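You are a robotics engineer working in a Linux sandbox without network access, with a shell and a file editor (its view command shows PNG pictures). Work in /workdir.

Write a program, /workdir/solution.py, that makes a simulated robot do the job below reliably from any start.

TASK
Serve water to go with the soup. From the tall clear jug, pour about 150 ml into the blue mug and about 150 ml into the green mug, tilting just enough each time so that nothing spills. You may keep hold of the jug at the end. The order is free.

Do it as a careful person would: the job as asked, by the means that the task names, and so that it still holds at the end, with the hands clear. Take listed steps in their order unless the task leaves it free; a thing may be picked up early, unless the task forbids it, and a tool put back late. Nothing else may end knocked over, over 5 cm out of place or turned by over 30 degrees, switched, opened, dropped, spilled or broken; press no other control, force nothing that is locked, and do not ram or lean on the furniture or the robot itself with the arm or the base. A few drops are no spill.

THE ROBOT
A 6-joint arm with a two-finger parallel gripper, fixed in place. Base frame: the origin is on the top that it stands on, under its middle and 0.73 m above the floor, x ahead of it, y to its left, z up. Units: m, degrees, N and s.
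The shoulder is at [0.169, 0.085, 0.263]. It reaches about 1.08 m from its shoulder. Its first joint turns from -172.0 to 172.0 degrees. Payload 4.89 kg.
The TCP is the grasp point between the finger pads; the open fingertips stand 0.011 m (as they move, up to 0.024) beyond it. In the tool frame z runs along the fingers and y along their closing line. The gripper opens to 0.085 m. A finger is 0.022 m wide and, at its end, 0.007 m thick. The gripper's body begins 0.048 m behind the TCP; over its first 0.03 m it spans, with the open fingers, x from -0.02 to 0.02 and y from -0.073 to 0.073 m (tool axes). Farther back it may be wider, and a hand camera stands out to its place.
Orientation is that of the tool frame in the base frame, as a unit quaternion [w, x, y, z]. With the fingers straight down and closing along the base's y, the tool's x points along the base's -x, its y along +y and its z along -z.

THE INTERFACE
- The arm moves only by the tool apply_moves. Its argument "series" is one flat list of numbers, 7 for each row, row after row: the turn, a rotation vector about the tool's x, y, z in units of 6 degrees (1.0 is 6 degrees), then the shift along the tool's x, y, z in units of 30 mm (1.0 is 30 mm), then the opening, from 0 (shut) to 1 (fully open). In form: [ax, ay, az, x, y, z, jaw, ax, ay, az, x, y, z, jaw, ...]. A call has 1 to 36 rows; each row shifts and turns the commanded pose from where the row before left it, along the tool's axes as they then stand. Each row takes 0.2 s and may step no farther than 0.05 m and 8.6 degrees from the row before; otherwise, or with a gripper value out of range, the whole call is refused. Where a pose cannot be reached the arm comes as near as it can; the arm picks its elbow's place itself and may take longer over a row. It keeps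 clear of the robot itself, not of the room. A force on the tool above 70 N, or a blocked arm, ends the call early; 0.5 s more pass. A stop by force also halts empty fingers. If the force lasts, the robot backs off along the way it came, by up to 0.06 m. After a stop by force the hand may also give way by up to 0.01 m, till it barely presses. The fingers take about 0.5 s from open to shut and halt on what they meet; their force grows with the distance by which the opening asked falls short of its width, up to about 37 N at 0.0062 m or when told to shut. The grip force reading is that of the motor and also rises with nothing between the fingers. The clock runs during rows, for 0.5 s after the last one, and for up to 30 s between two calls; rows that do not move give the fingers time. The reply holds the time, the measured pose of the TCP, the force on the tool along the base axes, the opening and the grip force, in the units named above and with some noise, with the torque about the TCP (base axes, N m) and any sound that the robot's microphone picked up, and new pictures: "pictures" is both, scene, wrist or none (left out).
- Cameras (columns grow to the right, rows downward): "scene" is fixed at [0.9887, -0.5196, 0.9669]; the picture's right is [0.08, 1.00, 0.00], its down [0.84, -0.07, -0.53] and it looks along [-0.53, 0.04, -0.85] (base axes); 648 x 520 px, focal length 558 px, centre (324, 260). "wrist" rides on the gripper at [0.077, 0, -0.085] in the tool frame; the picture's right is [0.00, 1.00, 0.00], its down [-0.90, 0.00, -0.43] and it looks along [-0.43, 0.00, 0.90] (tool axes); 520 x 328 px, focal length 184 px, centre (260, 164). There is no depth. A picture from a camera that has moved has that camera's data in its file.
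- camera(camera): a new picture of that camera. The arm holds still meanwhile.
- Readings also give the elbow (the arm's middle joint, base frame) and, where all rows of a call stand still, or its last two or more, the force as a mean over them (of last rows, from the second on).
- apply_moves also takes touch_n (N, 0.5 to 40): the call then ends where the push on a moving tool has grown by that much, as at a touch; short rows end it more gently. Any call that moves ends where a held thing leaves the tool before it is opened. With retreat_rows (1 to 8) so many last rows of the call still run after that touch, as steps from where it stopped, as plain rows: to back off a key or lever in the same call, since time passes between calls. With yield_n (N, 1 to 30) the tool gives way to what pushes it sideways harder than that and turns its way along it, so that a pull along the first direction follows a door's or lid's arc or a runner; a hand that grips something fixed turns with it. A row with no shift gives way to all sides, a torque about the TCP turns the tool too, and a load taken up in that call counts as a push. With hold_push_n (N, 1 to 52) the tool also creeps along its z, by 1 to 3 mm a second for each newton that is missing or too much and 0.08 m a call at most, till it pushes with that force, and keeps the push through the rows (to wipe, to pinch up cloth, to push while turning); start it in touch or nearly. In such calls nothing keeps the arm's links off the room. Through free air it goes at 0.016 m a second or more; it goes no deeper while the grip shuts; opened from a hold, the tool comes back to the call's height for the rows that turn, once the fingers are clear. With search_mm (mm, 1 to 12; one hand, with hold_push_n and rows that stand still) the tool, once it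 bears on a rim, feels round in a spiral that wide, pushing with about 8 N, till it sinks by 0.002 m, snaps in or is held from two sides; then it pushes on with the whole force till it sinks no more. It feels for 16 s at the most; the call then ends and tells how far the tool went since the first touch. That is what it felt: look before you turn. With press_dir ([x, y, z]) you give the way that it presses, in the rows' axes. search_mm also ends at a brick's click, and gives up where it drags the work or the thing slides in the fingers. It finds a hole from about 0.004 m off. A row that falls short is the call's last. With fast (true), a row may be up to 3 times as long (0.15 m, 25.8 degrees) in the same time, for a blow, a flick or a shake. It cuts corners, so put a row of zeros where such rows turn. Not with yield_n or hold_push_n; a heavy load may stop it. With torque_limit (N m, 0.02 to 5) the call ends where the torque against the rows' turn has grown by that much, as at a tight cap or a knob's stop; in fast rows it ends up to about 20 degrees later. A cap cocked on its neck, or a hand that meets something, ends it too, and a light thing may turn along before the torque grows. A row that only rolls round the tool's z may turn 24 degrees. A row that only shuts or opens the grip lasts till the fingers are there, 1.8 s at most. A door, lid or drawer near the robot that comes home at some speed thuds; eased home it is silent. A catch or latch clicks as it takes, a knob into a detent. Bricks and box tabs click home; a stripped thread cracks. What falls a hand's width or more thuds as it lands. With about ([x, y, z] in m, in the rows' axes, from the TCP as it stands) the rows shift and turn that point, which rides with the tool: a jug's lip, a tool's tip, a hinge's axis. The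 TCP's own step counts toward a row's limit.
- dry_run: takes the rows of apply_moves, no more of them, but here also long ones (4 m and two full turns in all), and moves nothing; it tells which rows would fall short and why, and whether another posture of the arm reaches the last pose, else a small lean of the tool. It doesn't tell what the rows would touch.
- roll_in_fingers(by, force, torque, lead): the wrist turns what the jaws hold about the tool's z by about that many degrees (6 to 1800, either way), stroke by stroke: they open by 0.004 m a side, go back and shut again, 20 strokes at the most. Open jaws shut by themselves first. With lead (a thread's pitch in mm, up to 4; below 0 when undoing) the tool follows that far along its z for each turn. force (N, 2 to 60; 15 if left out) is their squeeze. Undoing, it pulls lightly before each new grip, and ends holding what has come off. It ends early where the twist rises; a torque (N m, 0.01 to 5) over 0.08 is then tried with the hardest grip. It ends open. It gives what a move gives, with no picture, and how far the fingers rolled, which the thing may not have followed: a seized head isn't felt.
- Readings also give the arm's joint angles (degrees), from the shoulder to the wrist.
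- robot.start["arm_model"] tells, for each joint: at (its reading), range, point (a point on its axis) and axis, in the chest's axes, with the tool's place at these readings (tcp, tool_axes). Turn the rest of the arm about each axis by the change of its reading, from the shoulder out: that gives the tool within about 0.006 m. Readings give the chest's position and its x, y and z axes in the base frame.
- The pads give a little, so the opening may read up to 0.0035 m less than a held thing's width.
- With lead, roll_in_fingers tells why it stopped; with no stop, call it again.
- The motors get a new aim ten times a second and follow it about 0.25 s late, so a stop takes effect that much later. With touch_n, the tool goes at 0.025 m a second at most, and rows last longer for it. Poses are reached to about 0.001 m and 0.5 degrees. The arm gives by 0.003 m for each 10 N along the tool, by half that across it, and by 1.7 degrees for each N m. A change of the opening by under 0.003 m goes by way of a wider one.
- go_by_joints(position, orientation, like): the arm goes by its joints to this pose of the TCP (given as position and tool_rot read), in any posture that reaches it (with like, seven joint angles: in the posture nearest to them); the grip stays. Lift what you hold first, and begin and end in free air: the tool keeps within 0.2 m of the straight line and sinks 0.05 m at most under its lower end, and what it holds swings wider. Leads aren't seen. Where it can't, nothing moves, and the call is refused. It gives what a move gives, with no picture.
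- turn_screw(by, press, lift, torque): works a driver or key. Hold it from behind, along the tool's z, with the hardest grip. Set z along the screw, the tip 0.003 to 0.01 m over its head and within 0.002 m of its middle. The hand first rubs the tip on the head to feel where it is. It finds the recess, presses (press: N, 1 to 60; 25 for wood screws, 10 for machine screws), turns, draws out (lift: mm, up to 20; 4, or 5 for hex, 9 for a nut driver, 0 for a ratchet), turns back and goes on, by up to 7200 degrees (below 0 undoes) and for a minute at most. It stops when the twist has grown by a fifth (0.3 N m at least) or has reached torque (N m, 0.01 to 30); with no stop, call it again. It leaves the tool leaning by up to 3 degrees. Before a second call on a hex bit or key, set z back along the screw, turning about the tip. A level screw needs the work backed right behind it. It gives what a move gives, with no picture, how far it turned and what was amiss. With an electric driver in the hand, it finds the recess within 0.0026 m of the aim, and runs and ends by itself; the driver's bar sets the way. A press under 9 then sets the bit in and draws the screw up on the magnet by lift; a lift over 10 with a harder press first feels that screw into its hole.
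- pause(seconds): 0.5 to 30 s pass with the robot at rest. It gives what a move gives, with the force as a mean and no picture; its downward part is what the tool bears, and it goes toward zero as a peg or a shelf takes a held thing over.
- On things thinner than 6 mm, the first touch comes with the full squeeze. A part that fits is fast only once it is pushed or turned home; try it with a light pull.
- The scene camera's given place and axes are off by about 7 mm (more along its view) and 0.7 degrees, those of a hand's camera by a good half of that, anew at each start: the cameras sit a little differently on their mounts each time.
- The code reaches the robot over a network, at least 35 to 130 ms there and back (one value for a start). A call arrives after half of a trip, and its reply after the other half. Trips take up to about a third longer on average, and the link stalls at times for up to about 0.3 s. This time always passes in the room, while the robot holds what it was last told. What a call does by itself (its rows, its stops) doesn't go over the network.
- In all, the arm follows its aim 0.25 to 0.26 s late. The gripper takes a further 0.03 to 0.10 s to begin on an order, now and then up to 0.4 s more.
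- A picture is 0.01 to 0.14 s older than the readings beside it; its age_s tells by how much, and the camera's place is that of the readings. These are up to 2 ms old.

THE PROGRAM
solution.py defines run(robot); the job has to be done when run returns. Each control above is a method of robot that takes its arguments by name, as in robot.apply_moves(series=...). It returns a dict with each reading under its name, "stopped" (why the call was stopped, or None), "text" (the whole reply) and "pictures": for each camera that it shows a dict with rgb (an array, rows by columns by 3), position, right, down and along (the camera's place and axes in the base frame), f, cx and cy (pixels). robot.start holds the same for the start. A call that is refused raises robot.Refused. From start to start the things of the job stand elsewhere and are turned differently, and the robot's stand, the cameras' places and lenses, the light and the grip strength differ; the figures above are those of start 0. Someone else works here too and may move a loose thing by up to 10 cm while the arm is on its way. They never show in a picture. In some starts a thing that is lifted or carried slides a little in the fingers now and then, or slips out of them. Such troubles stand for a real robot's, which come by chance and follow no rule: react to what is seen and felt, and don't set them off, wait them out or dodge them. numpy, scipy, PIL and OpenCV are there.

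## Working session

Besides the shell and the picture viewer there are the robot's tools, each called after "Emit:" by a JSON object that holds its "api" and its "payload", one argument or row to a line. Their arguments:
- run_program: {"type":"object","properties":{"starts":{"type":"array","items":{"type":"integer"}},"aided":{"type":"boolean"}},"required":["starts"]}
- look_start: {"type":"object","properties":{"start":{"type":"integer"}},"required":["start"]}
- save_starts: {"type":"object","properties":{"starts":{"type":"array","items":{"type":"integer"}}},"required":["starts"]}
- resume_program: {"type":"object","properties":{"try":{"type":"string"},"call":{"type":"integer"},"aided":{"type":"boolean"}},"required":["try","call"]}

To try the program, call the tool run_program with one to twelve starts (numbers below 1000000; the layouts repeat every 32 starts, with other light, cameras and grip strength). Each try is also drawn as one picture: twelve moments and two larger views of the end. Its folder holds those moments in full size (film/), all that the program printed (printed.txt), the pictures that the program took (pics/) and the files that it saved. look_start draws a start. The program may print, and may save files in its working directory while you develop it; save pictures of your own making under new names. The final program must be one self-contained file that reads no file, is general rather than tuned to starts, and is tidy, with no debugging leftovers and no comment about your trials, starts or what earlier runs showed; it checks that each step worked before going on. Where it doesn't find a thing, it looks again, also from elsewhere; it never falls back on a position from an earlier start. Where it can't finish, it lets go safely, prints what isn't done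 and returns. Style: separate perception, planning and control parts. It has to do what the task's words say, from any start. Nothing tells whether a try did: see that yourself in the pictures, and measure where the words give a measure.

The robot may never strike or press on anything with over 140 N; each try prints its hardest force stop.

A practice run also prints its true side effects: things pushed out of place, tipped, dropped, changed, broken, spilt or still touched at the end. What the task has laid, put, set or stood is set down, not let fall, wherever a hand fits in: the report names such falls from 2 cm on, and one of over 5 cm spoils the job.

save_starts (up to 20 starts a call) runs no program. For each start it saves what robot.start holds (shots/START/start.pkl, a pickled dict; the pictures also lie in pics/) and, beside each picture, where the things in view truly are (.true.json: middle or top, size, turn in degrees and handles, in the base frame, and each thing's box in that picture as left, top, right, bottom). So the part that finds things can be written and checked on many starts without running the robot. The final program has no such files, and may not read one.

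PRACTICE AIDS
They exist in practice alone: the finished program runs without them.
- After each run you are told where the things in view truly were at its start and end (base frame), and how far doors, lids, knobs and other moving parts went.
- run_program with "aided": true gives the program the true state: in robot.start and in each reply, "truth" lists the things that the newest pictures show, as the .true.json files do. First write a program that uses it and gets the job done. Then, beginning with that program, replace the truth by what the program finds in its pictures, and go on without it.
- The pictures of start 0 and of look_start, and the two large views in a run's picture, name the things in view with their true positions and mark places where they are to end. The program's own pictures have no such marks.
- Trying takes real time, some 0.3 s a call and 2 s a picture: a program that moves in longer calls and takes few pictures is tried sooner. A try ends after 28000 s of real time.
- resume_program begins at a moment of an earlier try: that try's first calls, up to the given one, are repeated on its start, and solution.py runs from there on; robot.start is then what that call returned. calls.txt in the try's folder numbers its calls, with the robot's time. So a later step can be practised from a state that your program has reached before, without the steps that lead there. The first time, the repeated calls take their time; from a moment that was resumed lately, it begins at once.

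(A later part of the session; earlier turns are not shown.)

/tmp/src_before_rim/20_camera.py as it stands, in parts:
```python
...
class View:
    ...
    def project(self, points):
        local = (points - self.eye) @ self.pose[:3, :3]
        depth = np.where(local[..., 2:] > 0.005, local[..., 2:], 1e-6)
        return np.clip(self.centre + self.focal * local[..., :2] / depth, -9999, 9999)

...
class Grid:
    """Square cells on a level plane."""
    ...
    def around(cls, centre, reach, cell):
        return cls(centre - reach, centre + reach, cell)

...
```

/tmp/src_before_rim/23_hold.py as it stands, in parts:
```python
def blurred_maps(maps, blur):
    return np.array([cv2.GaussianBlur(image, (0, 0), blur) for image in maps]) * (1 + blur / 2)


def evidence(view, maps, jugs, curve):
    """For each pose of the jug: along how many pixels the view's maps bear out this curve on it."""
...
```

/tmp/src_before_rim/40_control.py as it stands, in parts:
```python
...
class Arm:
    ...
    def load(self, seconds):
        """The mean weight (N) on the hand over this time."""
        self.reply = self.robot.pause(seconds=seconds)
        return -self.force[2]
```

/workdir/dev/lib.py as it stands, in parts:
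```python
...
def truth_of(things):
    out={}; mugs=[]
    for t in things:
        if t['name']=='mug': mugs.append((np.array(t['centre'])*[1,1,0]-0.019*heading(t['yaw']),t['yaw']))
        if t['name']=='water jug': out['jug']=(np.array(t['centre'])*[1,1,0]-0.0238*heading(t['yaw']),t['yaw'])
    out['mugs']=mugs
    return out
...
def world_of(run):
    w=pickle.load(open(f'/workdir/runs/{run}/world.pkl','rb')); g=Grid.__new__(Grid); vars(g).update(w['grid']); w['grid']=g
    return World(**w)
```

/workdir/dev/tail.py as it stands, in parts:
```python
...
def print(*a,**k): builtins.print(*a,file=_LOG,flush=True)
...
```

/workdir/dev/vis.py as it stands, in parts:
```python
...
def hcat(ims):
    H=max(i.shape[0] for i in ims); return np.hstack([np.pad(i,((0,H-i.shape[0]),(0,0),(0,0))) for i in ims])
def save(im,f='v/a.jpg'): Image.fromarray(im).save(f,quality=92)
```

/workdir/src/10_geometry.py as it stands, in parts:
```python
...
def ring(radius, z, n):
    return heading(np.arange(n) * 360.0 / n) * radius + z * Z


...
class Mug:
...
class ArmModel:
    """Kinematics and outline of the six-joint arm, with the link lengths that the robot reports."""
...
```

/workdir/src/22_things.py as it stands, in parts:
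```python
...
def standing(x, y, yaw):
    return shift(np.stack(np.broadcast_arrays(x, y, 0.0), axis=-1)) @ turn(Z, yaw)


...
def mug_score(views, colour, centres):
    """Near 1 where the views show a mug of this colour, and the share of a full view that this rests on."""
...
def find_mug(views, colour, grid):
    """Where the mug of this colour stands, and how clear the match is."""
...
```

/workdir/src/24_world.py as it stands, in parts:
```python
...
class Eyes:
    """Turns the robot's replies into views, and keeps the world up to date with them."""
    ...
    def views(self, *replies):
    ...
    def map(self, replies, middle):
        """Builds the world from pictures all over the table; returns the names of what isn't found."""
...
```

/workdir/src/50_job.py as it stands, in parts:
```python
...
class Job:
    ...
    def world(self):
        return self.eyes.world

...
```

```bash
cd /workdir; export OMP_NUM_THREADS=1; cat > /tmp/r2.py <<'E'
exec(open('/workdir/dev/lib.py').read())
np.set_printoptions(precision=3,suppress=True,linewidth=200)
run='023_start1346'
L=load(run); W=world_of(run)
E=Eyes(ArmModel(L[0]) if True else None)
E.mounts=L[93]['mounts']
ims=[]
for i in (73,85,87,89,91,93,96):
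    V=E.views(L[i])
    print(i,end=' ')
    for c,k in W.mugs.items():
        ce,sc=find_mug(V,c,Grid.around(k,0.2,0.01))
        print(c,None if ce is None else (ce-k)*1000,'%.2f'%sc,'known %.2f w %.2f'%mug_score(V,c,k),[ '%.2f/%.2f'%mug_score([v],c,k) for v in V],end=' | ')
    print()
r=L[93]
save(hcat([r['pictures']['scene']['rgb'],r['pictures']['wrist']['rgb']]),'/workdir/v/m93.png') if 0 else None
from PIL import Image
a=r['pictures']['scene']['rgb'];b=r['pictures']['wrist']['rgb']
b=cv2.resize(b,(int(b.shape[1]*a.shape[0]/b.shape[0]),a.shape[0]))
Image.fromarray(np.hstack([a,b])).save('/workdir/v/m93.png')
E
python /tmp/r2.py; sed -n 1,40p src/40_control.py
```

```text
73 blue [0.622 0.947 0.   ] 0.61 known 0.60 w 1.00 ['0.60/1.00', '0.00/0.00'] | green [-0.693  0.059  0.   ] 0.70 known 0.70 w 1.00 ['0.70/1.00', '0.00/0.00'] | 
85 blue [0.867 1.478 0.   ] 0.62 known 0.60 w 1.00 ['0.60/1.00', '0.00/0.00'] | green [0.393 0.211 0.   ] 0.58 known 0.57 w 0.52 ['0.72/0.52', '0.00/0.00'] | 
87 blue [0.402 3.583 0.   ] 0.63 known 0.60 w 1.00 ['0.60/1.00', '0.00/0.00'] | green [-1.64  -1.627  0.   ] 0.61 known 0.59 w 0.53 ['0.72/0.53', '0.00/0.00'] | 
89 blue [0.867 1.478 0.   ] 0.62 known 0.60 w 1.00 ['0.60/1.00', '0.00/0.00'] | green [-1.1   -0.016  0.   ] 0.37 known 0.36 w 0.36 ['0.58/0.36', '0.00/0.00'] | 
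91 blue [0.867 1.478 0.   ] 0.61 known 0.60 w 1.00 ['0.60/1.00', '0.00/0.00'] | green [29.279 17.312  0.   ] 0.39 known 0.26 w 0.27 ['0.42/0.27', '0.00/0.00'] | 
93 blue [0.281 1.494 0.   ] 0.63 known 0.61 w 1.00 ['0.61/1.00', '0.00/0.00'] | green [23.561 11.366  0.   ] 0.43 known 0.12 w 0.14 ['0.19/0.14', '0.00/0.00'] | 
96 blue [0.395 2.576 0.   ] 0.62 known 0.59 w 1.00 ['0.59/1.00', '0.00/0.00'] | green [ 0.183 -0.042  0.   ] 0.69 known 0.69 w 1.00 ['0.69/1.00', '0.00/0.00'] | 


# ======================================================================================================
# Control
# ======================================================================================================

class Trouble(Exception):
    """A step has not worked; the job can go on from a safe state."""


class Arm:
    """The robot's controls, in poses of the tool."""
    ROWS = 36

    def __init__(self, robot):
        self.robot, self.reply = robot, robot.start
        self.model = ArmModel(robot.start)
        self.aim, self.jaw = self.pose, 1.0

    @property
    def pose(self):
        return tool_pose(self.reply)

    @property
    def gap(self):
        return self.reply["finger_gap"]

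    @property
    def force(self):
        return np.array(self.reply.get("mean force", self.reply["contact_force"]))

    @property
    def squeeze(self):
        return self.reply["finger_force"]

    def send(self, poses, **options):
        """One call with a row for each pose; False if it was stopped or fell short."""
        series = []
        for pose in poses:
            step = self.aim[:3, :3].T @ (pose[:3, 3] - self.aim[:3, 3])
```

View /workdir/v/m93.png

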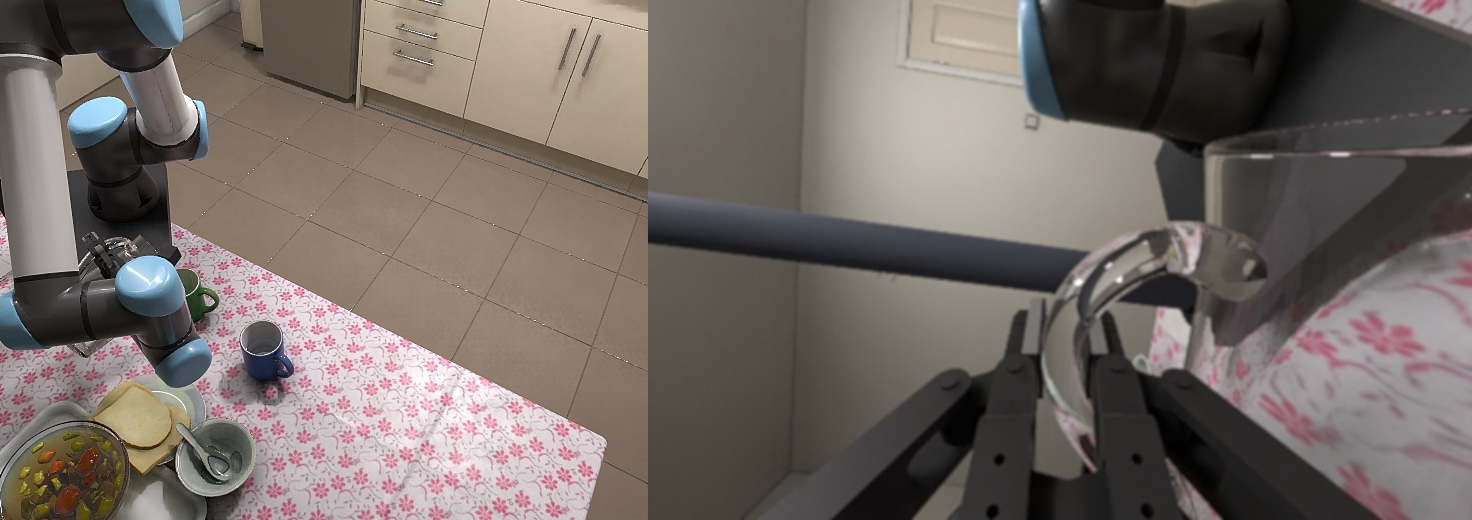

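```bash
cd /workdir; cat src/20_camera.py; sed -n 40,100p src/40_control.py
```

```text
# ======================================================================================================
# Perception
# ======================================================================================================

def slid(image, step):
    motion = np.float32([[1, 0, step[0]], [0, 1, step[1]]])
    return cv2.warpAffine(image, motion, image.shape[1::-1], borderMode=cv2.BORDER_REPLICATE)


class View:
    """A picture and its camera's pose: x to the picture's right, y down, z along the line of sight."""

    def __init__(self, name, picture, mount=np.eye(4)):
        self.name = name
        self.rgb = np.asarray(picture["rgb"], np.float32)
        self.stated = frame(picture["position"], np.array(picture["along"]), np.array(picture["right"]))
        self.pose = self.stated @ mount
        self.focal = picture["f"]
        self.centre = np.array([picture["cx"], picture["cy"]]) - 0.5
        self.value = self.rgb.max(axis=2)
        self.open = self._clear_of_fingers() if name == "wrist" else np.ones(self.value.shape, np.float32)

    @property
    def eye(self):
        return self.pose[:3, 3]

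    def _clear_of_fingers(self):
        """1 except on and beside the dark shapes that reach into the picture from below."""
        dark = ndimage.binary_opening(self.value < 0.4 * np.percentile(self.value, 80), iterations=2)
        dark[:int(self.centre[1])] = False
        parts, _ = ndimage.label(dark)
        fingers = np.isin(parts, parts[-4][parts[-4] > 0])
        return (ndimage.distance_transform_edt(~fingers) > 5).astype(np.float32)

    def hide(self, spheres):
        """Leaves out of account what lies behind these spheres."""
        depths = (spheres[:, :3] - self.eye) @ self.pose[:3, 2]
        for pixel, radius, depth in zip(self.project(spheres[:, :3]), spheres[:, 3], depths):
            if depth > radius:
                cv2.circle(self.open, tuple(map(int, pixel.round())), int(1.1 * self.focal * radius / depth) + 2, 0, -1)

    def project(self, points):
        local = (points - self.eye) @ self.pose[:3, :3]
        depth = np.where(local[..., 2:] > 0.005, local[..., 2:], 1e-6)
        return np.clip(self.centre + self.focal * local[..., :2] / depth, -9999, 9999)

    def sample(self, image, points):
        """The image's values where the points are seen; 0 outside the picture."""
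        pixels = self.project(points).astype(np.float32)
        flat = pixels.reshape(-1, 2)
        padded = np.resize(flat, (len(flat) // 1000 + 1, 1000, 2))
        values = cv2.remap(image, padded, None, cv2.INTER_LINEAR)
        return values.reshape((-1,) + image.shape[2:])[:len(flat)].reshape(pixels.shape[:-1] + image.shape[2:])

    @cached_property
    def pattern(self):
        """Brightness in which the cloth's print stands out."""
        return self.rgb[..., 1].copy()

    @cached_property
    def dark_lines(self):
        """0 to 1: how much a pixel lies on a thin dark line, as a glass rim shows."""
        value = cv2.GaussianBlur(self.value, (0, 0), 0.6)
        around = cv2.morphologyEx(value, cv2.MORPH_CLOSE, cv2.getStructuringElement(cv2.MORPH_ELLIPSE, (7, 7)))
        return np.tanh(3.0 * (around - value) / (around + 25.0)) * self.open

    def _by_direction(self, image, measure):
        """For each of eight directions: how far a measure of the image, drawn out that way, exceeds its local mean."""
        image = np.log(cv2.GaussianBlur(image, (0, 0), 0.6) + 15)
        maps = []
        for angle in np.arange(8) * 22.5:
            drawn = sum(slid(image, k * heading(angle)) for k in range(-3, 4)) / 7
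            strength = np.tanh(measure(lambda k: slid(drawn, k * heading(angle + 90)) - drawn))
            maps.append(strength - cv2.blur(strength, (21, 21)))
        return np.array(maps, np.float32) * (1 if self.name == "wrist" else self.open)

    @cached_property
    def ridges(self):
        """How much a pixel lies on a dark or a bright line, by the line's direction."""
        def depth(rise):
            sides = np.array([[rise(-k), rise(k)] for k in (2, 4)])
            return np.maximum(sides.min(axis=1), -0.6 * sides.max(axis=1)).max(axis=0).clip(0) / 0.12

        return self._by_direction(self.value, depth)

    @cached_property
    def edges(self):
        """How much a pixel lies on an edge, by the edge's direction."""
        return self._by_direction(self.rgb, lambda rise: np.abs(rise(1) - rise(-1)).mean(axis=2) / 0.12)

    @cached_property
    def colours(self):
        """0 to 1 for each mug: how much a pixel has its colour, once the light's tint is taken out."""
        white = np.percentile(self.rgb[::4, ::4], 90, axis=(0, 1))
        r, g, b = np.moveaxis(self.rgb * (white.max() / white), 2, 0)
        purity = {"blue": (b - np.maximum(r, g)) / (b + 10), "green": (g - np.maximum(r, b)) / (g + 10)}
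        return {name: np.clip((p - 0.14) / 0.14, 0, 1).astype(np.float32) * self.open for name, p in purity.items()}


class Grid:
    """Square cells on a level plane."""

    def __init__(self, low, high, cell):
        self.low, self.cell = np.array(low[:2], float), cell
        x, y = np.meshgrid(np.arange(low[0], high[0], cell), np.arange(low[1], high[1], cell), indexing="ij")
        self.points = np.stack([x, y, np.zeros_like(x)], axis=-1)
        self.shape = x.shape

    @classmethod
    def around(cls, centre, reach, cell):
        return cls(centre - reach, centre + reach, cell)

    def index(self, points):
        """Fractional cell indices (2, ...) of points."""
        return np.moveaxis((points[..., :2] - self.low) / self.cell, -1, 0)


def small_motion(v):
    """The poses for shifts v[..., :3] and rotation vectors v[..., 3:] (degrees)."""
    pose = shift(v[..., :3])
    pose[..., :3, :3] = Rotation.from_rotvec(v[..., 3:], degrees=True).as_matrix()
    return pose


def peak_of(scores):
    """The place of an array's largest value, to a fraction of a cell, or None if it lies at the border."""
    i, j = np.unravel_index(np.argmax(scores), scores.shape)
    if not (0 < i < scores.shape[0] - 1 and 0 < j < scores.shape[1] - 1):
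        return None
    before, after = scores[[i - 1, i], [j, j - 1]], scores[[i + 1, i], [j, j + 1]]
    return np.array([i, j]) + 0.5 * (before - after) / (before + after - 2 * scores[i, j] - 1e-9)


def cloth_matches(views, grid, half=16, search=16):
    """Patches of the table's top that two views share: (first view, second view, where each puts it)."""
    plans = [view.sample(view.pattern, grid.points) for view in views]
    usable = [ndimage.minimum_filter(view.sample(view.open, grid.points), 2 * half) > 0.5 for view in views]
    reach = half + search
    spots = itertools.product(*(range(reach, n - reach, 2 * half) for n in grid.shape))
    for (i, j), (a, b) in itertools.product(spots, itertools.combinations(range(len(views)), 2)):
        patch = plans[a][i - half:i + half, j - half:j + half]
        if not (usable[a][i, j] and usable[b][i, j]) or patch.std() < 5:
            continue
        scores = cv2.matchTemplate(plans[b][i - reach:i + reach, j - reach:j + reach], patch, cv2.TM_CCOEFF_NORMED)
        peak = peak_of(scores)
        if peak is not None and scores.max() > 0.75:
            yield a, b, grid.points[i, j], grid.points[i, j] + np.r_[(peak - search) * grid.cell, 0]


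def calibrate(views, grid):
    """Each camera's error on its mount, found by making all views agree on the table's top."""
    names = sorted({view.name for view in views})
    matches = list(cloth_matches(views, grid))
    if len(matches) < 30:
        return {name: np.eye(4) for name in names}
    first, second, here, there = map(np.array, zip(*matches))
    stated = np.array([view.stated for view in views])
    poses = np.array([view.pose for view in views])
    camera = np.array([names.index(view.name) for view in views])
    rays = [np.einsum("nji,nj->ni", poses[k, :3, :3], p - poses[k, :3, 3]) for k, p in ((first, here), (second, there))]
    spread = np.tile([0.006] * 3 + [0.6] * 3, len(names))

    def mounts(v):
        return small_motion((v * spread).reshape(-1, 6))

    def misfit(v):
        trial = stated @ mounts(v)[camera]
        hits = []
        for k, ray in zip((first, second), rays):
            way, eye = np.einsum("nij,nj->ni", trial[k, :3, :3], ray), trial[k, :3, 3]
            hits.append((eye - way * eye[:, 2:] / way[:, 2:])[:, :2])
        return np.r_[(hits[0] - hits[1]).ravel() / 0.001, v]

    rough = least_squares(misfit, np.zeros(len(spread)), loss="soft_l1").x
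    return dict(zip(names, mounts(least_squares(misfit, rough, loss="cauchy").x)))
            step = self.aim[:3, :3].T @ (pose[:3, 3] - self.aim[:3, 3])
            series += [*rotation_between(self.aim, pose) / 6.0, *step / 0.03, self.jaw]
            self.aim = pose
        self.reply = self.robot.apply_moves(series=[float(x) for x in series], **options)
        arrived = (not self.reply["stopped"] and np.linalg.norm(self.pose[:3, 3] - self.aim[:3, 3]) < 0.012
                   and np.linalg.norm(rotation_between(self.pose, self.aim)) < 4.0)
        if not arrived:
            self.aim = self.pose
        return arrived

    def glide(self, poses, speed=0.09, spin=20.0, check=None, **options):
        """Goes through the poses in stretches that start and end slowly, at these speeds (a second) at most."""
        poses = np.concatenate([[self.aim], np.reshape(poses, (-1, 4, 4))])
        rows = [max(np.linalg.norm(b[:3, 3] - a[:3, 3]) / speed, np.linalg.norm(rotation_between(a, b)) / spin, 1e-4)
                / 0.2 * np.pi / 2 for a, b in zip(poses, poses[1:])]
        marks = np.r_[0, np.cumsum(rows)]
        ends = np.linspace(0, marks[-1], int(marks[-1] / (self.ROWS - 2)) + 2)
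        for start, end in zip(ends, ends[1:]):
            arrived = self.send(along(poses, marks, start + (end - start) * ease(int(end - start) + 2)), **options)
            if check:
                check()
            if not arrived:
                raise Trouble(f"the hand was held up ({self.reply['stopped'] or 'it fell short'})")

    def feel(self, goal, push, step=0.005):
        """Goes straight to the goal, slowly; False if it touched something on the way."""
        start = self.aim
        count = int(max(np.linalg.norm(goal[:3, 3] - start[:3, 3]) / step,
                        np.linalg.norm(rotation_between(start, goal)) / 3.0)) + 1
        poses = along([start, goal], (0, count), np.arange(1, count + 1))
        return all(self.send(poses[k:k + self.ROWS], touch_n=push) for k in range(0, count, self.ROWS))

    def jump(self, goal, branch):
        """Goes by the joints from one high pose to another."""
        like = self.model.joints(goal, branch)
        try:
            self.reply = self.robot.go_by_joints(
                position=goal[:3, 3].tolist(), like=np.insert(like, 2, 0.0).tolist(),
                orientation=np.roll(Rotation.from_matrix(goal[:3, :3]).as_quat(), 1).tolist())
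        except self.robot.Refused as refusal:
            raise Trouble(f"the arm can't go there ({refusal})") from None
        self.aim = self.pose
        if self.reply["stopped"] or np.abs(joint_readings(self.reply) - like).max() > 12:
            raise Trouble("the arm has not reached the posture")

    def set_jaw(self, opening, rows=2):
        self.jaw = opening
        self.send([self.aim] * rows)

    def look(self, pictures="both", seconds=0.4):
        self.send([self.aim] * round(seconds / 0.2), pictures=pictures)
        return self.reply

    def load(self, seconds):
        """The mean weight (N) on the hand over this time."""
        self.reply = self.robot.pause(seconds=seconds)
        return -self.force[2]
```

```bash
cd /workdir; export OMP_NUM_THREADS=1; ls runs/*/world.pkl | wc -l; cat > dev/mugviews.py <<'E'
exec(open('/workdir/dev/lib.py').read())
out=[]
runs=sorted(os.path.basename(os.path.dirname(f)) for f in glob.glob('/workdir/runs/*/world.pkl'))
runs=[r for r in runs if r[:3] in ('017','018','019','023')]
for run in runs[int(sys.argv[1])::2]:
    try: L=load(run); W=world_of(run)
    except Exception as e: print(run,e); continue
    E=Eyes(ArmModel(L[0]))
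    for i,r in enumerate(L):
        if i<27 or 'scene' not in r.get('pictures',{}): continue
        E.mounts=r['mounts']; V=E.views(r)
        for c,k in W.mugs.items():
            ce,sc=find_mug(V,c,Grid.around(k,0.2,0.01))
            ks,kw=mug_score(V,c,k)
            fw=mug_score(V,c,ce)[1] if ce is not None else 0
            out.append((run,i,c,np.nan if ce is None else np.linalg.norm(ce-k),sc,float(fw),float(ks),float(kw),bool(r['aloft']),len(V)))
    pickle.dump(out,open(f'/tmp/mugviews{sys.argv[1]}.pkl','wb'))
E
(timeout 550 python dev/mugviews.py 0 & timeout 550 python dev/mugviews.py 1; wait)
cat > /tmp/mv.py <<'E'
import pickle,numpy as np
o=pickle.load(open('/tmp/mugviews0.pkl','rb'))+pickle.load(open('/tmp/mugviews1.pkl','rb'))
print(len(o),len({x[0] for x in o}))
for x in o:
    if x[3]>0.009 and x[4]>0.25: print(x[0],x[1],x[2],'d %.0f sc %.2f fw %.2f ks %.2f kw %.2f'%(x[3]*1000,*x[4:8]),x[8:], 'MOVED' if x[3]>0.012 and x[4]>x[6]+0.2 else '')
E
python /tmp/mv.py | head -120
```

```text
53
1848 24
017_start150 34 blue d 10 sc 0.68 fw 0.67 ks 0.57 kw 0.67 (False, 2) 
017_start150 54 blue d 10 sc 0.36 fw 0.31 ks 0.24 kw 0.37 (True, 2) 
017_start150 54 green d 10 sc 0.76 fw 0.64 ks 0.71 kw 0.73 (True, 2) 
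017_start153 95 green d 9 sc 0.41 fw 0.36 ks 0.39 kw 0.43 (True, 2) 
017_start158 165 blue d 60 sc 0.34 fw 0.67 ks 0.22 kw 0.22 (True, 2) 
019_start166 61 green d 9 sc 0.33 fw 0.37 ks 0.26 kw 0.40 (False, 2) 
019_start174 31 green d 56 sc 0.33 fw 0.47 ks 0.12 kw 0.18 (False, 1) MOVED
019_start174 34 green d 34 sc 0.32 fw 0.57 ks 0.07 kw 0.07 (False, 2) MOVED
019_start174 85 green d 62 sc 0.30 fw 0.43 ks 0.13 kw 0.17 (False, 1) 
019_start174 110 green d 14 sc 0.37 fw 0.41 ks 0.21 kw 0.50 (False, 1) 
019_start174 137 green d 10 sc 0.48 fw 0.80 ks 0.36 kw 1.00 (False, 1) 
023_start1101 82 blue d 14 sc 0.49 fw 1.00 ks 0.36 kw 1.00 (True, 2) 
023_start1101 94 blue d 44 sc 0.26 fw 0.53 ks 0.23 kw 0.20 (True, 2) 
023_start1309 65 green d 31 sc 0.34 fw 0.53 ks 0.30 kw 0.36 (False, 2) 
023_start1309 88 blue d 14 sc 0.27 fw 1.00 ks 0.21 kw 0.99 (True, 2) 
023_start1309 88 green d 23 sc 0.28 fw 0.53 ks 0.25 kw 0.41 (True, 2) 
023_start1309 110 green d 9 sc 0.30 fw 1.00 ks 0.24 kw 1.00 (True, 2) 
023_start1309 122 green d 9 sc 0.38 fw 1.00 ks 0.31 kw 1.00 (True, 2) 
023_start1517 61 green d 10 sc 0.61 fw 1.00 ks 0.34 kw 1.00 (False, 2) 
017_start152 31 blue d 9 sc 0.49 fw 0.98 ks 0.34 kw 0.97 (False, 1) 
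017_start152 34 blue d 9 sc 0.51 fw 0.98 ks 0.34 kw 1.01 (False, 2) 
017_start152 36 blue d 9 sc 0.51 fw 0.98 ks 0.34 kw 1.01 (False, 2) 
017_start152 43 blue d 9 sc 0.48 fw 0.98 ks 0.34 kw 0.97 (False, 1) 
017_start152 46 blue d 9 sc 0.43 fw 1.19 ks 0.27 kw 1.24 (False, 2) 
017_start152 48 blue d 9 sc 0.41 fw 1.22 ks 0.29 kw 1.18 (False, 2) 
017_start152 69 blue d 9 sc 0.47 fw 0.98 ks 0.33 kw 0.97 (False, 1) 
017_start152 72 blue d 9 sc 0.60 fw 1.98 ks 0.30 kw 1.97 (False, 2) 
017_start152 79 blue d 9 sc 0.48 fw 0.98 ks 0.33 kw 0.97 (False, 1) 
017_start152 92 blue d 9 sc 0.41 fw 0.46 ks 0.34 kw 0.61 (True, 2) 
017_start152 98 blue d 11 sc 0.55 fw 0.98 ks 0.37 kw 0.97 (True, 2) 
017_start152 100 blue d 10 sc 0.45 fw 0.98 ks 0.33 kw 0.97 (True, 2) 
017_start152 102 blue d 10 sc 0.44 fw 0.98 ks 0.31 kw 0.97 (True, 2) 
017_start152 104 blue d 12 sc 0.42 fw 0.98 ks 0.32 kw 0.97 (True, 2) 
017_start152 106 blue d 11 sc 0.36 fw 0.98 ks 0.25 kw 0.97 (True, 2) 
017_start152 110 blue d 10 sc 0.33 fw 0.98 ks 0.23 kw 0.97 (True, 2) 
017_start152 112 blue d 10 sc 0.30 fw 0.98 ks 0.22 kw 0.97 (True, 2) 
017_start152 114 blue d 11 sc 0.32 fw 0.98 ks 0.22 kw 0.97 (True, 2) 
017_start152 116 blue d 10 sc 0.32 fw 0.98 ks 0.23 kw 0.97 (True, 2) 
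017_start152 119 blue d 13 sc 0.53 fw 0.98 ks 0.37 kw 0.97 (True, 2) 
017_start152 123 blue d 9 sc 0.53 fw 0.98 ks 0.36 kw 0.97 (True, 2) 
017_start152 126 blue d 9 sc 0.53 fw 0.98 ks 0.36 kw 0.97 (True, 2) 
017_start152 128 blue d 9 sc 0.52 fw 0.98 ks 0.36 kw 0.97 (True, 2) 
017_start152 130 blue d 9 sc 0.52 fw 0.98 ks 0.35 kw 0.97 (True, 2) 
017_start152 132 blue d 9 sc 0.52 fw 0.98 ks 0.36 kw 0.97 (True, 2) 
017_start152 134 blue d 9 sc 0.53 fw 0.98 ks 0.35 kw 0.97 (True, 2) 
017_start152 136 blue d 9 sc 0.53 fw 0.98 ks 0.36 kw 0.97 (True, 2) 
017_start152 138 blue d 9 sc 0.53 fw 0.98 ks 0.36 kw 0.97 (True, 2) 
017_start152 140 blue d 9 sc 0.52 fw 0.98 ks 0.36 kw 0.97 (True, 2) 
017_start152 142 blue d 9 sc 0.51 fw 0.98 ks 0.35 kw 0.97 (True, 2) 
017_start152 144 blue d 13 sc 0.50 fw 0.98 ks 0.36 kw 0.97 (True, 2) 
017_start152 146 blue d 9 sc 0.52 fw 0.98 ks 0.36 kw 0.97 (True, 2) 
017_start152 149 blue d 9 sc 0.53 fw 0.98 ks 0.36 kw 0.97 (True, 2) 
017_start152 150 blue d 9 sc 0.53 fw 0.98 ks 0.36 kw 0.97 (True, 2) 
017_start152 153 blue d 9 sc 0.52 fw 0.98 ks 0.36 kw 0.97 (True, 2) 
017_start152 155 blue d 9 sc 0.53 fw 0.98 ks 0.36 kw 0.97 (True, 2) 
017_start157 91 blue d 32 sc 0.26 fw 0.68 ks 0.14 kw 0.14 (True, 2) 
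019_start169 31 green d 10 sc 0.58 fw 1.00 ks 0.46 kw 1.00 (False, 1) 
019_start169 34 green d 10 sc 0.56 fw 1.00 ks 0.45 kw 1.00 (False, 2) 
019_start169 36 green d 10 sc 0.56 fw 1.00 ks 0.46 kw 1.00 (False, 2) 
019_start169 44 green d 10 sc 0.56 fw 1.01 ks 0.46 kw 1.00 (False, 2) 
019_start169 57 green d 10 sc 0.58 fw 1.00 ks 0.47 kw 1.00 (False, 1) 
019_start169 82 green d 10 sc 0.56 fw 1.00 ks 0.46 kw 1.00 (False, 1) 
019_start169 95 green d 10 sc 0.53 fw 1.00 ks 0.44 kw 1.00 (False, 2) 
019_start169 108 green d 10 sc 0.56 fw 1.00 ks 0.46 kw 1.00 (False, 1) 
019_start169 111 green d 10 sc 0.57 fw 1.00 ks 0.46 kw 1.00 (False, 2) 
019_start169 113 green d 10 sc 0.56 fw 1.00 ks 0.45 kw 1.00 (False, 2) 
019_start169 121 green d 10 sc 0.47 fw 1.25 ks 0.43 kw 1.29 (False, 2) 
019_start169 134 green d 10 sc 0.56 fw 1.00 ks 0.45 kw 1.00 (False, 1) 
023_start1036 31 blue d 36 sc 0.28 fw 0.40 ks 0.00 kw 0.00 (False, 1) MOVED
023_start1036 154 blue d 35 sc 0.42 fw 0.73 ks 0.27 kw 0.37 (True, 2) 
023_start1244 31 green d 9 sc 0.59 fw 1.00 ks 0.42 kw 1.00 (False, 1) 
023_start1244 56 green d 10 sc 0.63 fw 0.67 ks 0.42 kw 0.98 (False, 1) 
023_start1244 61 green d 9 sc 0.63 fw 0.60 ks 0.46 kw 0.60 (False, 2) 
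023_start1244 72 green d 9 sc 0.56 fw 0.57 ks 0.36 kw 0.43 (True, 2) 
023_start1244 76 green d 19 sc 0.39 fw 0.63 ks 0.22 kw 0.27 (True, 2) 
023_start1244 78 green d 10 sc 0.52 fw 0.57 ks 0.26 kw 0.30 (True, 2) 
023_start1244 97 green d 10 sc 0.58 fw 0.59 ks 0.41 kw 0.49 (True, 2) 
023_start1244 102 green d 10 sc 0.64 fw 1.00 ks 0.32 kw 1.00 (True, 2) 
023_start1244 104 green d 9 sc 0.60 fw 1.00 ks 0.39 kw 1.00 (True, 2) 
023_start1244 106 green d 9 sc 0.61 fw 1.00 ks 0.37 kw 1.00 (True, 2) 
023_start1244 108 green d 9 sc 0.61 fw 1.00 ks 0.35 kw 1.00 (True, 2) 
023_start1244 110 green d 9 sc 0.58 fw 1.00 ks 0.34 kw 1.00 (True, 2) 
023_start1244 118 green d 10 sc 0.53 fw 1.00 ks 0.32 kw 1.00 (True, 2) 
023_start1244 120 green d 10 sc 0.53 fw 1.00 ks 0.30 kw 1.00 (True, 2) 
023_start1244 122 green d 10 sc 0.54 fw 1.00 ks 0.28 kw 1.00 (True, 2) 
023_start1244 125 green d 10 sc 0.64 fw 1.00 ks 0.35 kw 1.00 (True, 2) 
023_start1244 126 green d 10 sc 0.65 fw 1.00 ks 0.33 kw 1.00 (True, 2) 
023_start1346 91 green d 34 sc 0.39 fw 0.53 ks 0.26 kw 0.27 (True, 2) 
023_start1346 93 green d 26 sc 0.43 fw 0.53 ks 0.12 kw 0.14 (True, 2) MOVED
023_start1554 69 blue d 11 sc 0.34 fw 1.00 ks 0.30 kw 1.00 (True, 2) 
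```

```bash
cd /workdir; export OMP_NUM_THREADS=1; grep -n "mug_score" src/*.py; cat > /tmp/r3.py <<'E'
exec(open('/workdir/dev/lib.py').read())
np.set_printoptions(precision=1,suppress=True,linewidth=200)
runs=sorted(os.path.basename(os.path.dirname(f)) for f in glob.glob('/workdir/runs/*/world.pkl'))
for run in runs:
    try: L=load(run); W=world_of(run)
    except Exception as e: continue
    if 'truth' not in L[0]: continue
    T=[]
    for r in L:
        t=truth_of(r.get('truth',[]))['mugs']
        if len(t)==2: T=t
    if not T: continue
    print(run,*['%s %s'%(c,min(((k-m[0])[:2]*1000 for m in T),key=np.linalg.norm)) for c,k in W.mugs.items()])
E
python /tmp/r3.py; grep -n "def pouring_tools" -B3 -A28 src/30_planning.py; grep -n "class Mug" -A12 src/10_geometry.py
```

```text
src/22_things.py:81:def mug_score(views, colour, centres):
src/22_things.py:104:        scores[likely] = mug_score(views, colour, grid.points[likely])[0]
src/22_things.py:105:    found = [polish(lambda v: mug_score(views, colour, np.r_[v, 0])[0], centre[:2], (0.005, 0.005))
src/24_world.py:118:            if np.linalg.norm(centre - known) > 0.012 and score > mug_score(views, colour, known)[0] + 0.2:
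012_start0 blue [-0.1 -3.5] green [-0.2  2.7]
012_start1 blue [ 0.5 -2.5] green [-1.7 -1.3]
012_start13 blue [1.8 1.3] green [-1.7  0.6]
012_start16 blue [0. 1.] green [3.3 3.7]
012_start2 blue [ 1.1 -1. ] green [ 1.5 -0.4]
012_start23 blue [-1.2 -3.8] green [-2.  -1.9]
012_start25 blue [-3.  -1.3] green [-1.5 -1.5]
012_start27 blue [-0.2 -2.8] green [2.5 0.3]
012_start30 blue [-2.9 -2.4] green [-4.7  1.7]
012_start5 blue [ 1.5 -1.4] green [-7.2  2.2]
012_start8 blue [-1.  -2.8] green [-3.4 -2.9]
013_start23 blue [-1.2 -3.8] green [-2.  -1.9]
014_start23 blue [-1.2 -3.8] green [-2.  -1.9]
015_start11 blue [ 3.1 -3.3] green [-3.8  0.1]
015_start16 blue [0.8 0.9] green [2.5 0.7]
015_start23 blue [-1.5 -4.1] green [-1.6 -3.8]
015_start5 blue [ 1.  -1.1] green [-6.2  2. ]
016_start131 blue [-2.  -1.5] green [-3.4  3.5]
016_start132 blue [ 1.9 -1.3] green [-2.2  1.3]
016_start134 blue [-3.3  1.8] green [-2.5 -1.7]
016_start135 blue [-2.  -1.6] green [0.3 1.3]
016_start137 blue [ 1.  -1.4] green [-2.4  0.7]
016_start138 blue [-0.7  2.1] green [-1.3  3. ]
016_start140 blue [ 3.6 -3.9] green [-2.3  1.5]
016_start142 blue [-1.6 -4.1] green [-2.6 -3.8]
016_start143 blue [-0.8 -1.8] green [-0.6  0.5]
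016_start145 blue [ 1.  -2.5] green [ 0.3 -1.5]
016_start147 blue [-3.2 -0.1] green [-4.2 -0.7]
016_start148 blue [-1.7 -0.2] green [-3.9 -0.4]
017_start150 blue [-2.5 -2.2] green [-3.9  3.3]
017_start152 blue [ 2.5 12.6] green [-2.1 -4.8]
017_start153 blue [-3.3 -1.1] green [-0.7  2.5]
017_start154 blue [1.2 3.9] green [-1.9  2.7]
017_start156 blue [-3.4 -1.5] green [-2.6  3.9]
017_start157 blue [-1.7  0.3] green [-5.9 -0.4]
017_start158 blue [-2.5  4.7] green [0.5 2.8]
017_start159 blue [1.  0.7] green [-2.8 -1.7]
019_start166 blue [-3.7  1.6] green [-2.4 -2.7]
019_start169 blue [ 2.7 -1.6] green [-6.5  6.7]
019_start174 blue [-0.9 -1.2] green [1.9 5.6]
019_start183 blue [-0.4 -1.9] green [-2.1 -0.3]
104-    return about @ turn(Y, np.degrees(np.arcsin(fingers[..., 2]))) @ np.linalg.inv(about) @ tools
105-
106-
107:def pouring_tools(mug, yaw, tilt, hold):
108-    """The level hand's poses that give the jug these tilts over the mug, however it leans in the fingers."""
109-    def tools(aimed):
110-        return levelled(pouring(mug, yaw, aimed), hold, Jug.LIP)
111-
112-    return tools(2 * tilt - tilt_of(tools(tilt) @ np.linalg.inv(hold)))
113-
114-
115-def prying_torque(hold, volume):
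116-    """The torque (N m) on the fingers when the jug has been poured down to this volume."""
117-    tilt, weight = Jug.spilling_tilt(volume), Jug.EMPTY_WEIGHT + volume * NEWTONS_PER_ML
118-    return weight * abs(turn(Y, -tilt)[0, :3] @ (Jug.centre_of_weight(tilt, weight) - hold[:3, 3]))
119-
120-
121-def survey_poses(arm, direction):
122-    """Poses from which the hand's camera looks down on a strip of the table that runs out from the robot."""
123-    out, left = heading(direction), heading(direction + 90)
124-    stops = ((0.42, 0.10, 0), (0.62, 0.10, 0), (0.82, 0.08, 15), (0.82, -0.08, 15), (0.62, -0.10, 0), (0.42, -0.10, 0))
125-    poses = [frame(arm.shoulder * (X + Y) + far * out + aside * left + TRAVEL_Z * Z,
126-                   np.tan(np.radians(lean)) * out - Z, np.sign(aside) * left) for far, aside, lean in stops]
127-    return [pose for pose in poses if pose[0, 3] > arm.MAST[0] + 0.16]
128-
129-
130-def close_looks(arm, centre):
131-    """Two poses from which the hand's camera looks down at the rim of a jug that stands here."""
132-    direction = bearing(centre - arm.shoulder)
133-    poses = []
134-    for side in (-1, 1):
135-        leaning = [frame(centre + Jug.HEIGHT * Z, np.tan(np.radians(lean)) * heading(direction) - Z,
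178:class Mug:
179-    RADIUS = 0.039
180-    HEIGHT = 0.095
181-    REACH = 0.078           # from its axis to the end of its handle
182-    LOOP = np.array([(0.052, 0, 0.085), (0.060, 0, 0.080), (0.068, 0, 0.071), (0.072, 0, 0.060),
183-                     (0.068, 0, 0.046), (0.060, 0, 0.034)])     # points on its handle
184-
185-
186-class Tumbler:
187-    RADIUS = 0.039
188-    HEIGHT = 0.092
189-
190-
```

```bash
cd /workdir; export OMP_NUM_THREADS=1; cat > /tmp/r4.py <<'E'
exec(open('/workdir/dev/lib.py').read())
from PIL import Image
np.set_printoptions(precision=1,suppress=True,linewidth=200)
rows=[]
for run,c in (('017_start152','blue'),('019_start169','green'),('023_start1244','green')):
    L=load(run); W=world_of(run); E=Eyes(ArmModel(L[0])); E.mounts=L[-1]['mounts']
    n=[i for i,r in enumerate(L) if i>2 and 'scene' in r.get('pictures',{})][0]
    V=E.views(*[r for r in L[2:n+1] if r.get('pictures')])
    k=W.mugs[c]; t=k
    for r in L:
        m=truth_of(r.get('truth',[]))['mugs']
        if len(m)==2: t=min((x[0] for x in m),key=lambda x:np.linalg.norm(x-k))
    print(run,k*1000,(k-t)*1000,len(V))
    ims=[]
    for v in V:
        s,w=mug_score([v],c,k)
        if w<0.1: continue
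        ce,sc=find_mug([v],c,Grid.around(k,0.05,0.005))
        print('  ',v.name,'w %.2f at known %.2f at true %.2f'%(w,s,mug_score([v],c,t)[0]),None if ce is None else (ce-t)*1000,'%.2f'%sc)
        p=v.project(t+0.05*Z); h=int(0.09*v.focal/np.linalg.norm(v.eye-t))+6
        im=cv2.getRectSubPix(v.rgb,(2*h,2*h),tuple(map(float,p))); s=180/(2*h); im=cv2.resize(im,(180,180),interpolation=cv2.INTER_CUBIC).clip(0,255).astype(np.uint8).copy()
        for cen,col in ((k,(255,0,0)),(t,(255,255,0))):
            for q in (v.project(ring(Mug.RADIUS,Mug.HEIGHT,24)+cen)-p)*s+89.5: cv2.circle(im,(int(q[0]),int(q[1])),0,col,-1)
        ims.append(im)
    ims=(ims+[np.zeros((180,180,3),np.uint8)]*10)[:10]
    rows.append(np.hstack(ims))
Image.fromarray(np.vstack(rows)).save('/workdir/v/mugerr.png')
E
python /tmp/r4.py
```

```text
017_start152 [ 440.4 -325.     0. ] [ 2.5 12.6  0. ] 13
   wrist w 1.00 at known -0.04 at true 0.64 [-2. -0.  0.] 0.69
   wrist w 1.00 at known 0.24 at true 0.52 [-2.1  2.5  0. ] 0.56
   wrist w 1.00 at known 0.18 at true 0.72 [-2.1  0.7  0. ] 0.74
   wrist w 0.93 at known 0.37 at true 0.58 [-3.4  2.4  0. ] 0.63
   wrist w 0.95 at known 0.13 at true 0.29 [-1.1  7.   0. ] 0.32
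   wrist w 0.74 at known 0.15 at true 0.20 [1.6 4.7 0. ] 0.30
   wrist w 0.72 at known 0.04 at true 0.18 [-1.7  5.9  0. ] 0.24
   wrist w 0.85 at known 0.41 at true 0.53 [5.4 2.  0. ] 0.66
   wrist w 1.00 at known 0.27 at true 0.58 [3.7 2.3 0. ] 0.68
   scene w 0.97 at known 0.36 at true 0.52 [-0.6 -0.5  0. ] 0.53
019_start169 [ 321.  -283.8    0. ] [-6.5  6.7  0. ] 13
   wrist w 1.00 at known 0.42 at true 0.41 [-7.8  2.4  0. ] 0.51
   wrist w 0.81 at known 0.54 at true 0.56 [-2.  -6.5  0. ] 0.73
   wrist w 0.21 at known 0.39 at true 0.66 [-4.8 -2.   0. ] 0.71
   wrist w 1.00 at known 0.29 at true 0.31 [-7.4 -2.7  0. ] 0.36
   wrist w 0.37 at known 0.03 at true -0.01 [-51.3  16.7   0. ] 0.21
   wrist w 0.45 at known 0.00 at true 0.00 None 0.00
   wrist w 1.00 at known 0.38 at true 0.36 [-5.9 -1.2  0. ] 0.42
   wrist w 0.21 at known 0.41 at true 0.67 [-6.6  1.8  0. ] 0.78
   wrist w 0.93 at known 0.51 at true 0.40 [-8.6  6.7  0. ] 0.54
   wrist w 1.00 at known 0.36 at true 0.30 [-4.4  6.3  0. ] 0.38
   scene w 1.00 at known 0.46 at true 0.52 [2.7 2.1 0. ] 0.57
023_start1244 [ 264.6 -248.7    0. ] [0. 0. 0.] 13
   wrist w 1.00 at known 0.48 at true 0.48 [0.1 2.5 0. ] 0.50
   wrist w 1.00 at known 0.62 at true 0.62 [ 4.9 -4.1  0. ] 0.62
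   wrist w 1.00 at known 0.47 at true 0.47 [ 2.2 -6.5  0. ] 0.57
   wrist w 0.63 at known 0.00 at true 0.00 [ 5.7 50.8  0. ] 0.04
   wrist w 0.91 at known 0.27 at true 0.27 [2.2 8.3 0. ] 0.32
   wrist w 1.00 at known 0.43 at true 0.43 [5.  5.2 0. ] 0.52
   wrist w 1.00 at known 0.53 at true 0.53 [-1.4 -1.1  0. ] 0.54
   wrist w 1.00 at known 0.23 at true 0.23 [ 20.  -10.1   0. ] 0.28
   scene w 1.00 at known 0.45 at true 0.45 [9.6 0.6 0. ] 0.60
```

View /workdir/v/mugerr.png

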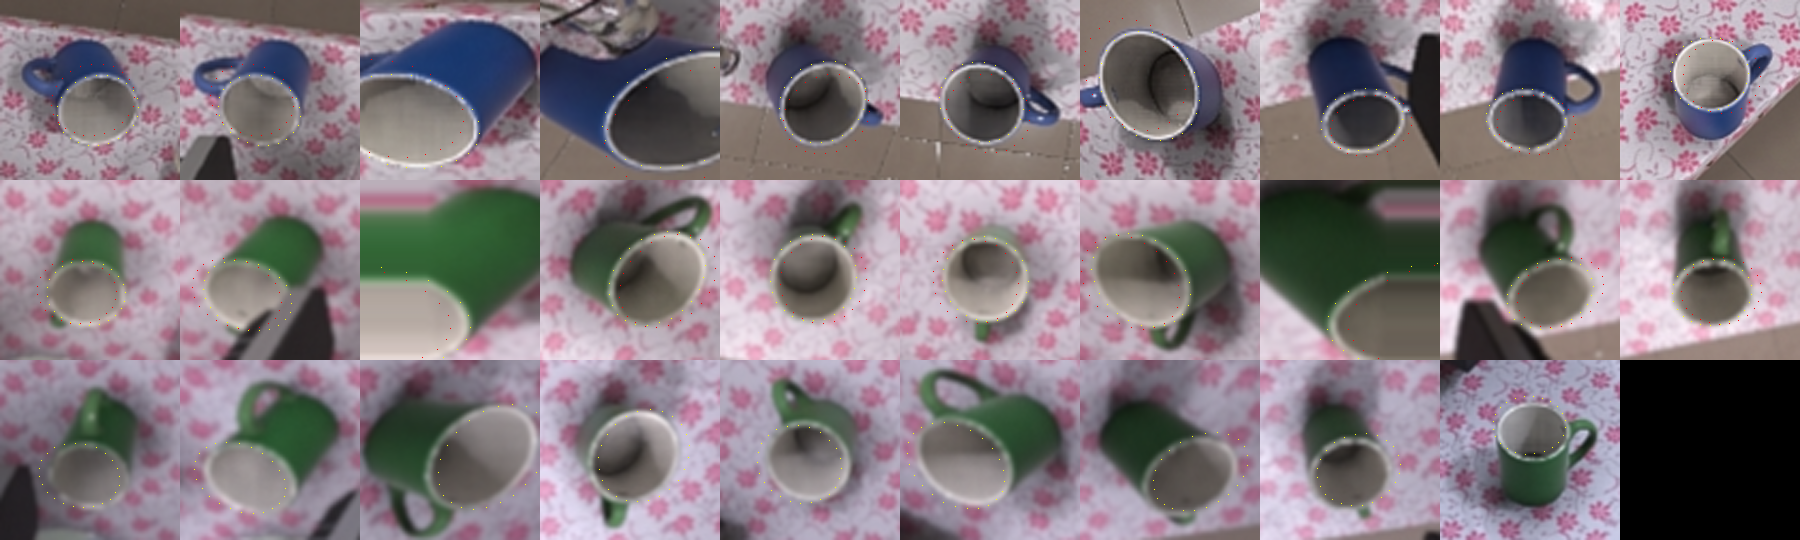

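```bash
cd /workdir; export OMP_NUM_THREADS=1; grep -n "def ring" -A6 src/10_geometry.py; cat > dev/mugrim.py <<'E'
exec(open('/workdir/dev/lib.py').read())
np.set_printoptions(precision=1,suppress=True,linewidth=200)
runs=sorted(os.path.basename(os.path.dirname(f)) for f in glob.glob('/workdir/runs/*/world.pkl'))
runs=[r for r in runs if r[:3] in ('016','017','019')]
res=[]
for run in runs[int(sys.argv[1])::2]:
    L=load(run); W=world_of(run); E=Eyes(ArmModel(L[0])); E.mounts=L[-1]['mounts']
    n=[i for i,r in enumerate(L) if i>2 and 'scene' in r.get('pictures',{})][0]
    V=E.views(*[r for r in L[2:n+1] if r.get('pictures')])
    T=[]
    for r in L:
        m=truth_of(r.get('truth',[]))['mugs']
        if len(m)==2: T=m
    if not T: continue
    t0=time.process_time(); maps=[blurred_maps(v.ridges,1.0) for v in V]; t1=time.process_time()-t0
    for c,k in W.mugs.items():
        t=min((x[0] for x in T),key=lambda x:np.linalg.norm(x-k))
        ce,sc=find_mug(V,c,Grid.around(k,0.1,0.01))
        out=[(ce-t)[:2]*1000]
        for rad in (0.0375,):
            curve=ring(rad,Mug.HEIGHT,60)
            def score(xy,VV): return sum(evidence(v,m,standing(xy[...,0],xy[...,1],0.),curve) for v,m in VV)
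            for VV in (list(zip(V,maps)),[(V[-1],maps[-1])]):
                g=Grid.around(ce,0.012,0.001); s=score(g.points,VV); b=g.points[np.unravel_index(np.argmax(s),s.shape)]
                out.append((b-t)[:2]*1000)
        print(run,c,*out,'%.1fs'%t1,flush=True); res.append(out)
print(np.sqrt(np.mean(np.sum(np.array(res)**2,-1),0)),np.linalg.norm(res,axis=-1).max(0))
E
python dev/mugrim.py 0 > /tmp/a0 & python dev/mugrim.py 1 > /tmp/a1; wait; cat /tmp/a0 /tmp/a1
```

```text
102:def ring(radius, z, n):
103-    return heading(np.arange(n) * 360.0 / n) * radius + z * Z
104-
105-
106-class Jug:
107-    """The jug's shape.  Its frame: origin under the body's axis, x toward the handle, z up."""
108-    HEIGHT = 0.21
016_start131 blue [-2.  -1.5] [0.  0.5] [ 0.  -0.5] 2.1s
016_start131 green [-3.5  3.6] [1.5 2.6] [1.5 2.6] 2.1s
016_start134 blue [-2.4  0.9] [-0.4  0.9] [0.6 0.9] 1.5s
016_start134 green [-2.5 -1.7] [ 0.5 -0.7] [ 1.5 -1.7] 1.5s
016_start137 blue [ 0.9 -1.3] [1.9 1.7] [0.9 1.7] 1.6s
016_start137 green [-2.4  0.7] [-0.4  1.7] [-0.4  1.7] 1.6s
016_start140 blue [ 3.6 -3.9] [2.6 1.1] [ 2.6 -0.9] 1.6s
016_start140 green [-2.2  1.4] [0.8 1.4] [1.8 0.4] 1.6s
016_start143 blue [-0.7 -2. ] [0.3 1. ] [-0.7  1. ] 1.4s
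016_start143 green [-0.5  0.4] [0.5 1.4] [0.5 0.4] 1.4s
016_start147 blue [-3.2 -0.1] [-0.2  1.9] [-1.2 -0.1] 1.4s
016_start147 green [-4.2 -0.7] [-1.2  2.3] [-1.2 -1.7] 1.4s
017_start150 blue [ 0.3 -2.4] [-0.7 -0.4] [-0.7 -0.4] 1.7s
017_start150 green [-5.   1.9] [-1.   1.9] [-2.   2.9] 1.7s
017_start153 blue [-3.3 -1. ] [-0.3  1. ] [-1.3 -1. ] 1.6s
017_start153 green [-1.7  0.5] [2.3 0.5] [ 2.3 -0.5] 1.6s
017_start156 blue [-1.6 -2.6] [ 0.4 -0.6] [-0.6  0.4] 1.4s
017_start156 green [-5.   4.4] [2.  1.4] [ 1.  -5.6] 1.4s
017_start158 blue [ 0.3 -2.1] [1.3 0.9] [-1.7 -2.1] 1.3s
017_start158 green [0.  3.1] [1.  2.1] [2.  1.1] 1.3s
019_start166 blue [-3.6  1.8] [-0.6  0.8] [0.4 0.8] 1.6s
019_start166 green [-2.  -2.7] [ 0.  -0.7] [-1.  -1.7] 1.6s
019_start174 blue [-0.9 -1.2] [0.1 0.8] [0.1 0.8] 1.4s
019_start174 green [-2.6  0.6] [1.4 1.6] [0.4 0.6] 1.4s
[3.4 1.8 2.2] [6.7 3.  5.7]
016_start132 blue [ 1.8 -1.2] [0.8 0.8] [0.8 0.8] 2.1s
016_start132 green [-2.3  1.4] [-0.3  1.4] [-0.3  1.4] 2.1s
016_start135 blue [-2.  -1.6] [-1.   0.4] [-0.   0.4] 1.6s
016_start135 green [0.4 1.2] [1.4 2.2] [0.4 2.2] 1.6s
016_start138 blue [-0.7  2.1] [1.3 3.1] [1.3 4.1] 1.5s
016_start138 green [-1.4  3.1] [1.6 2.1] [2.6 4.1] 1.5s
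016_start142 blue [-1.5 -4. ] [-1.5 -1. ] [-1.5 -2. ] 1.7s
016_start142 green [-2.6 -4. ] [-0.6 -1. ] [ 1.4 -3. ] 1.7s
016_start145 blue [ 1.  -2.5] [1.  0.5] [ 3.  -1.5] 1.4s
016_start145 green [ 0.3 -1.5] [1.3 1.5] [ 4.3 -3.5] 1.4s
016_start148 blue [-1.9 -0.1] [0.1 0.9] [0.1 0.9] 1.4s
016_start148 green [-3.9 -0.4] [ 0.1 -0.4] [ 0.1 -0.4] 1.4s
017_start152 blue [-0.6  1.2] [1.4 2.2] [1.4 2.2] 1.5s
017_start152 green [-2.6  4. ] [1.4 1. ] [-4.6 -8. ] 1.5s
017_start154 blue [-1.5  0.3] [0.5 2.3] [0.5 2.3] 1.6s
017_start154 green [-0.3  2.7] [1.7 2.7] [2.7 4.7] 1.6s
017_start157 blue [ 1.2 -1.9] [0.2 0.1] [0.2 1.1] 1.5s
017_start157 green [-1.4 -1.3] [-0.4  0.7] [-1.4  0.7] 1.5s
017_start159 blue [ 1.9 -2.7] [1.9 0.3] [ 0.9 -0.7] 1.4s
017_start159 green [-2.5 -1.9] [-0.5  0.1] [0.5 0.1] 1.4s
019_start169 blue [ 2.7 -1.6] [2.7 1.4] [2.7 0.4] 1.4s
019_start169 green [-5.5  6.8] [0.5 2.8] [0.5 2.8] 1.4s
019_start183 blue [-0.3 -1.8] [0.7 0.2] [0.7 0.2] 1.5s
019_start183 green [-2.1 -0.3] [0.9 0.7] [0.9 0.7] 1.5s
[3.3 1.9 3.3] [8.7 3.3 9.2]
```

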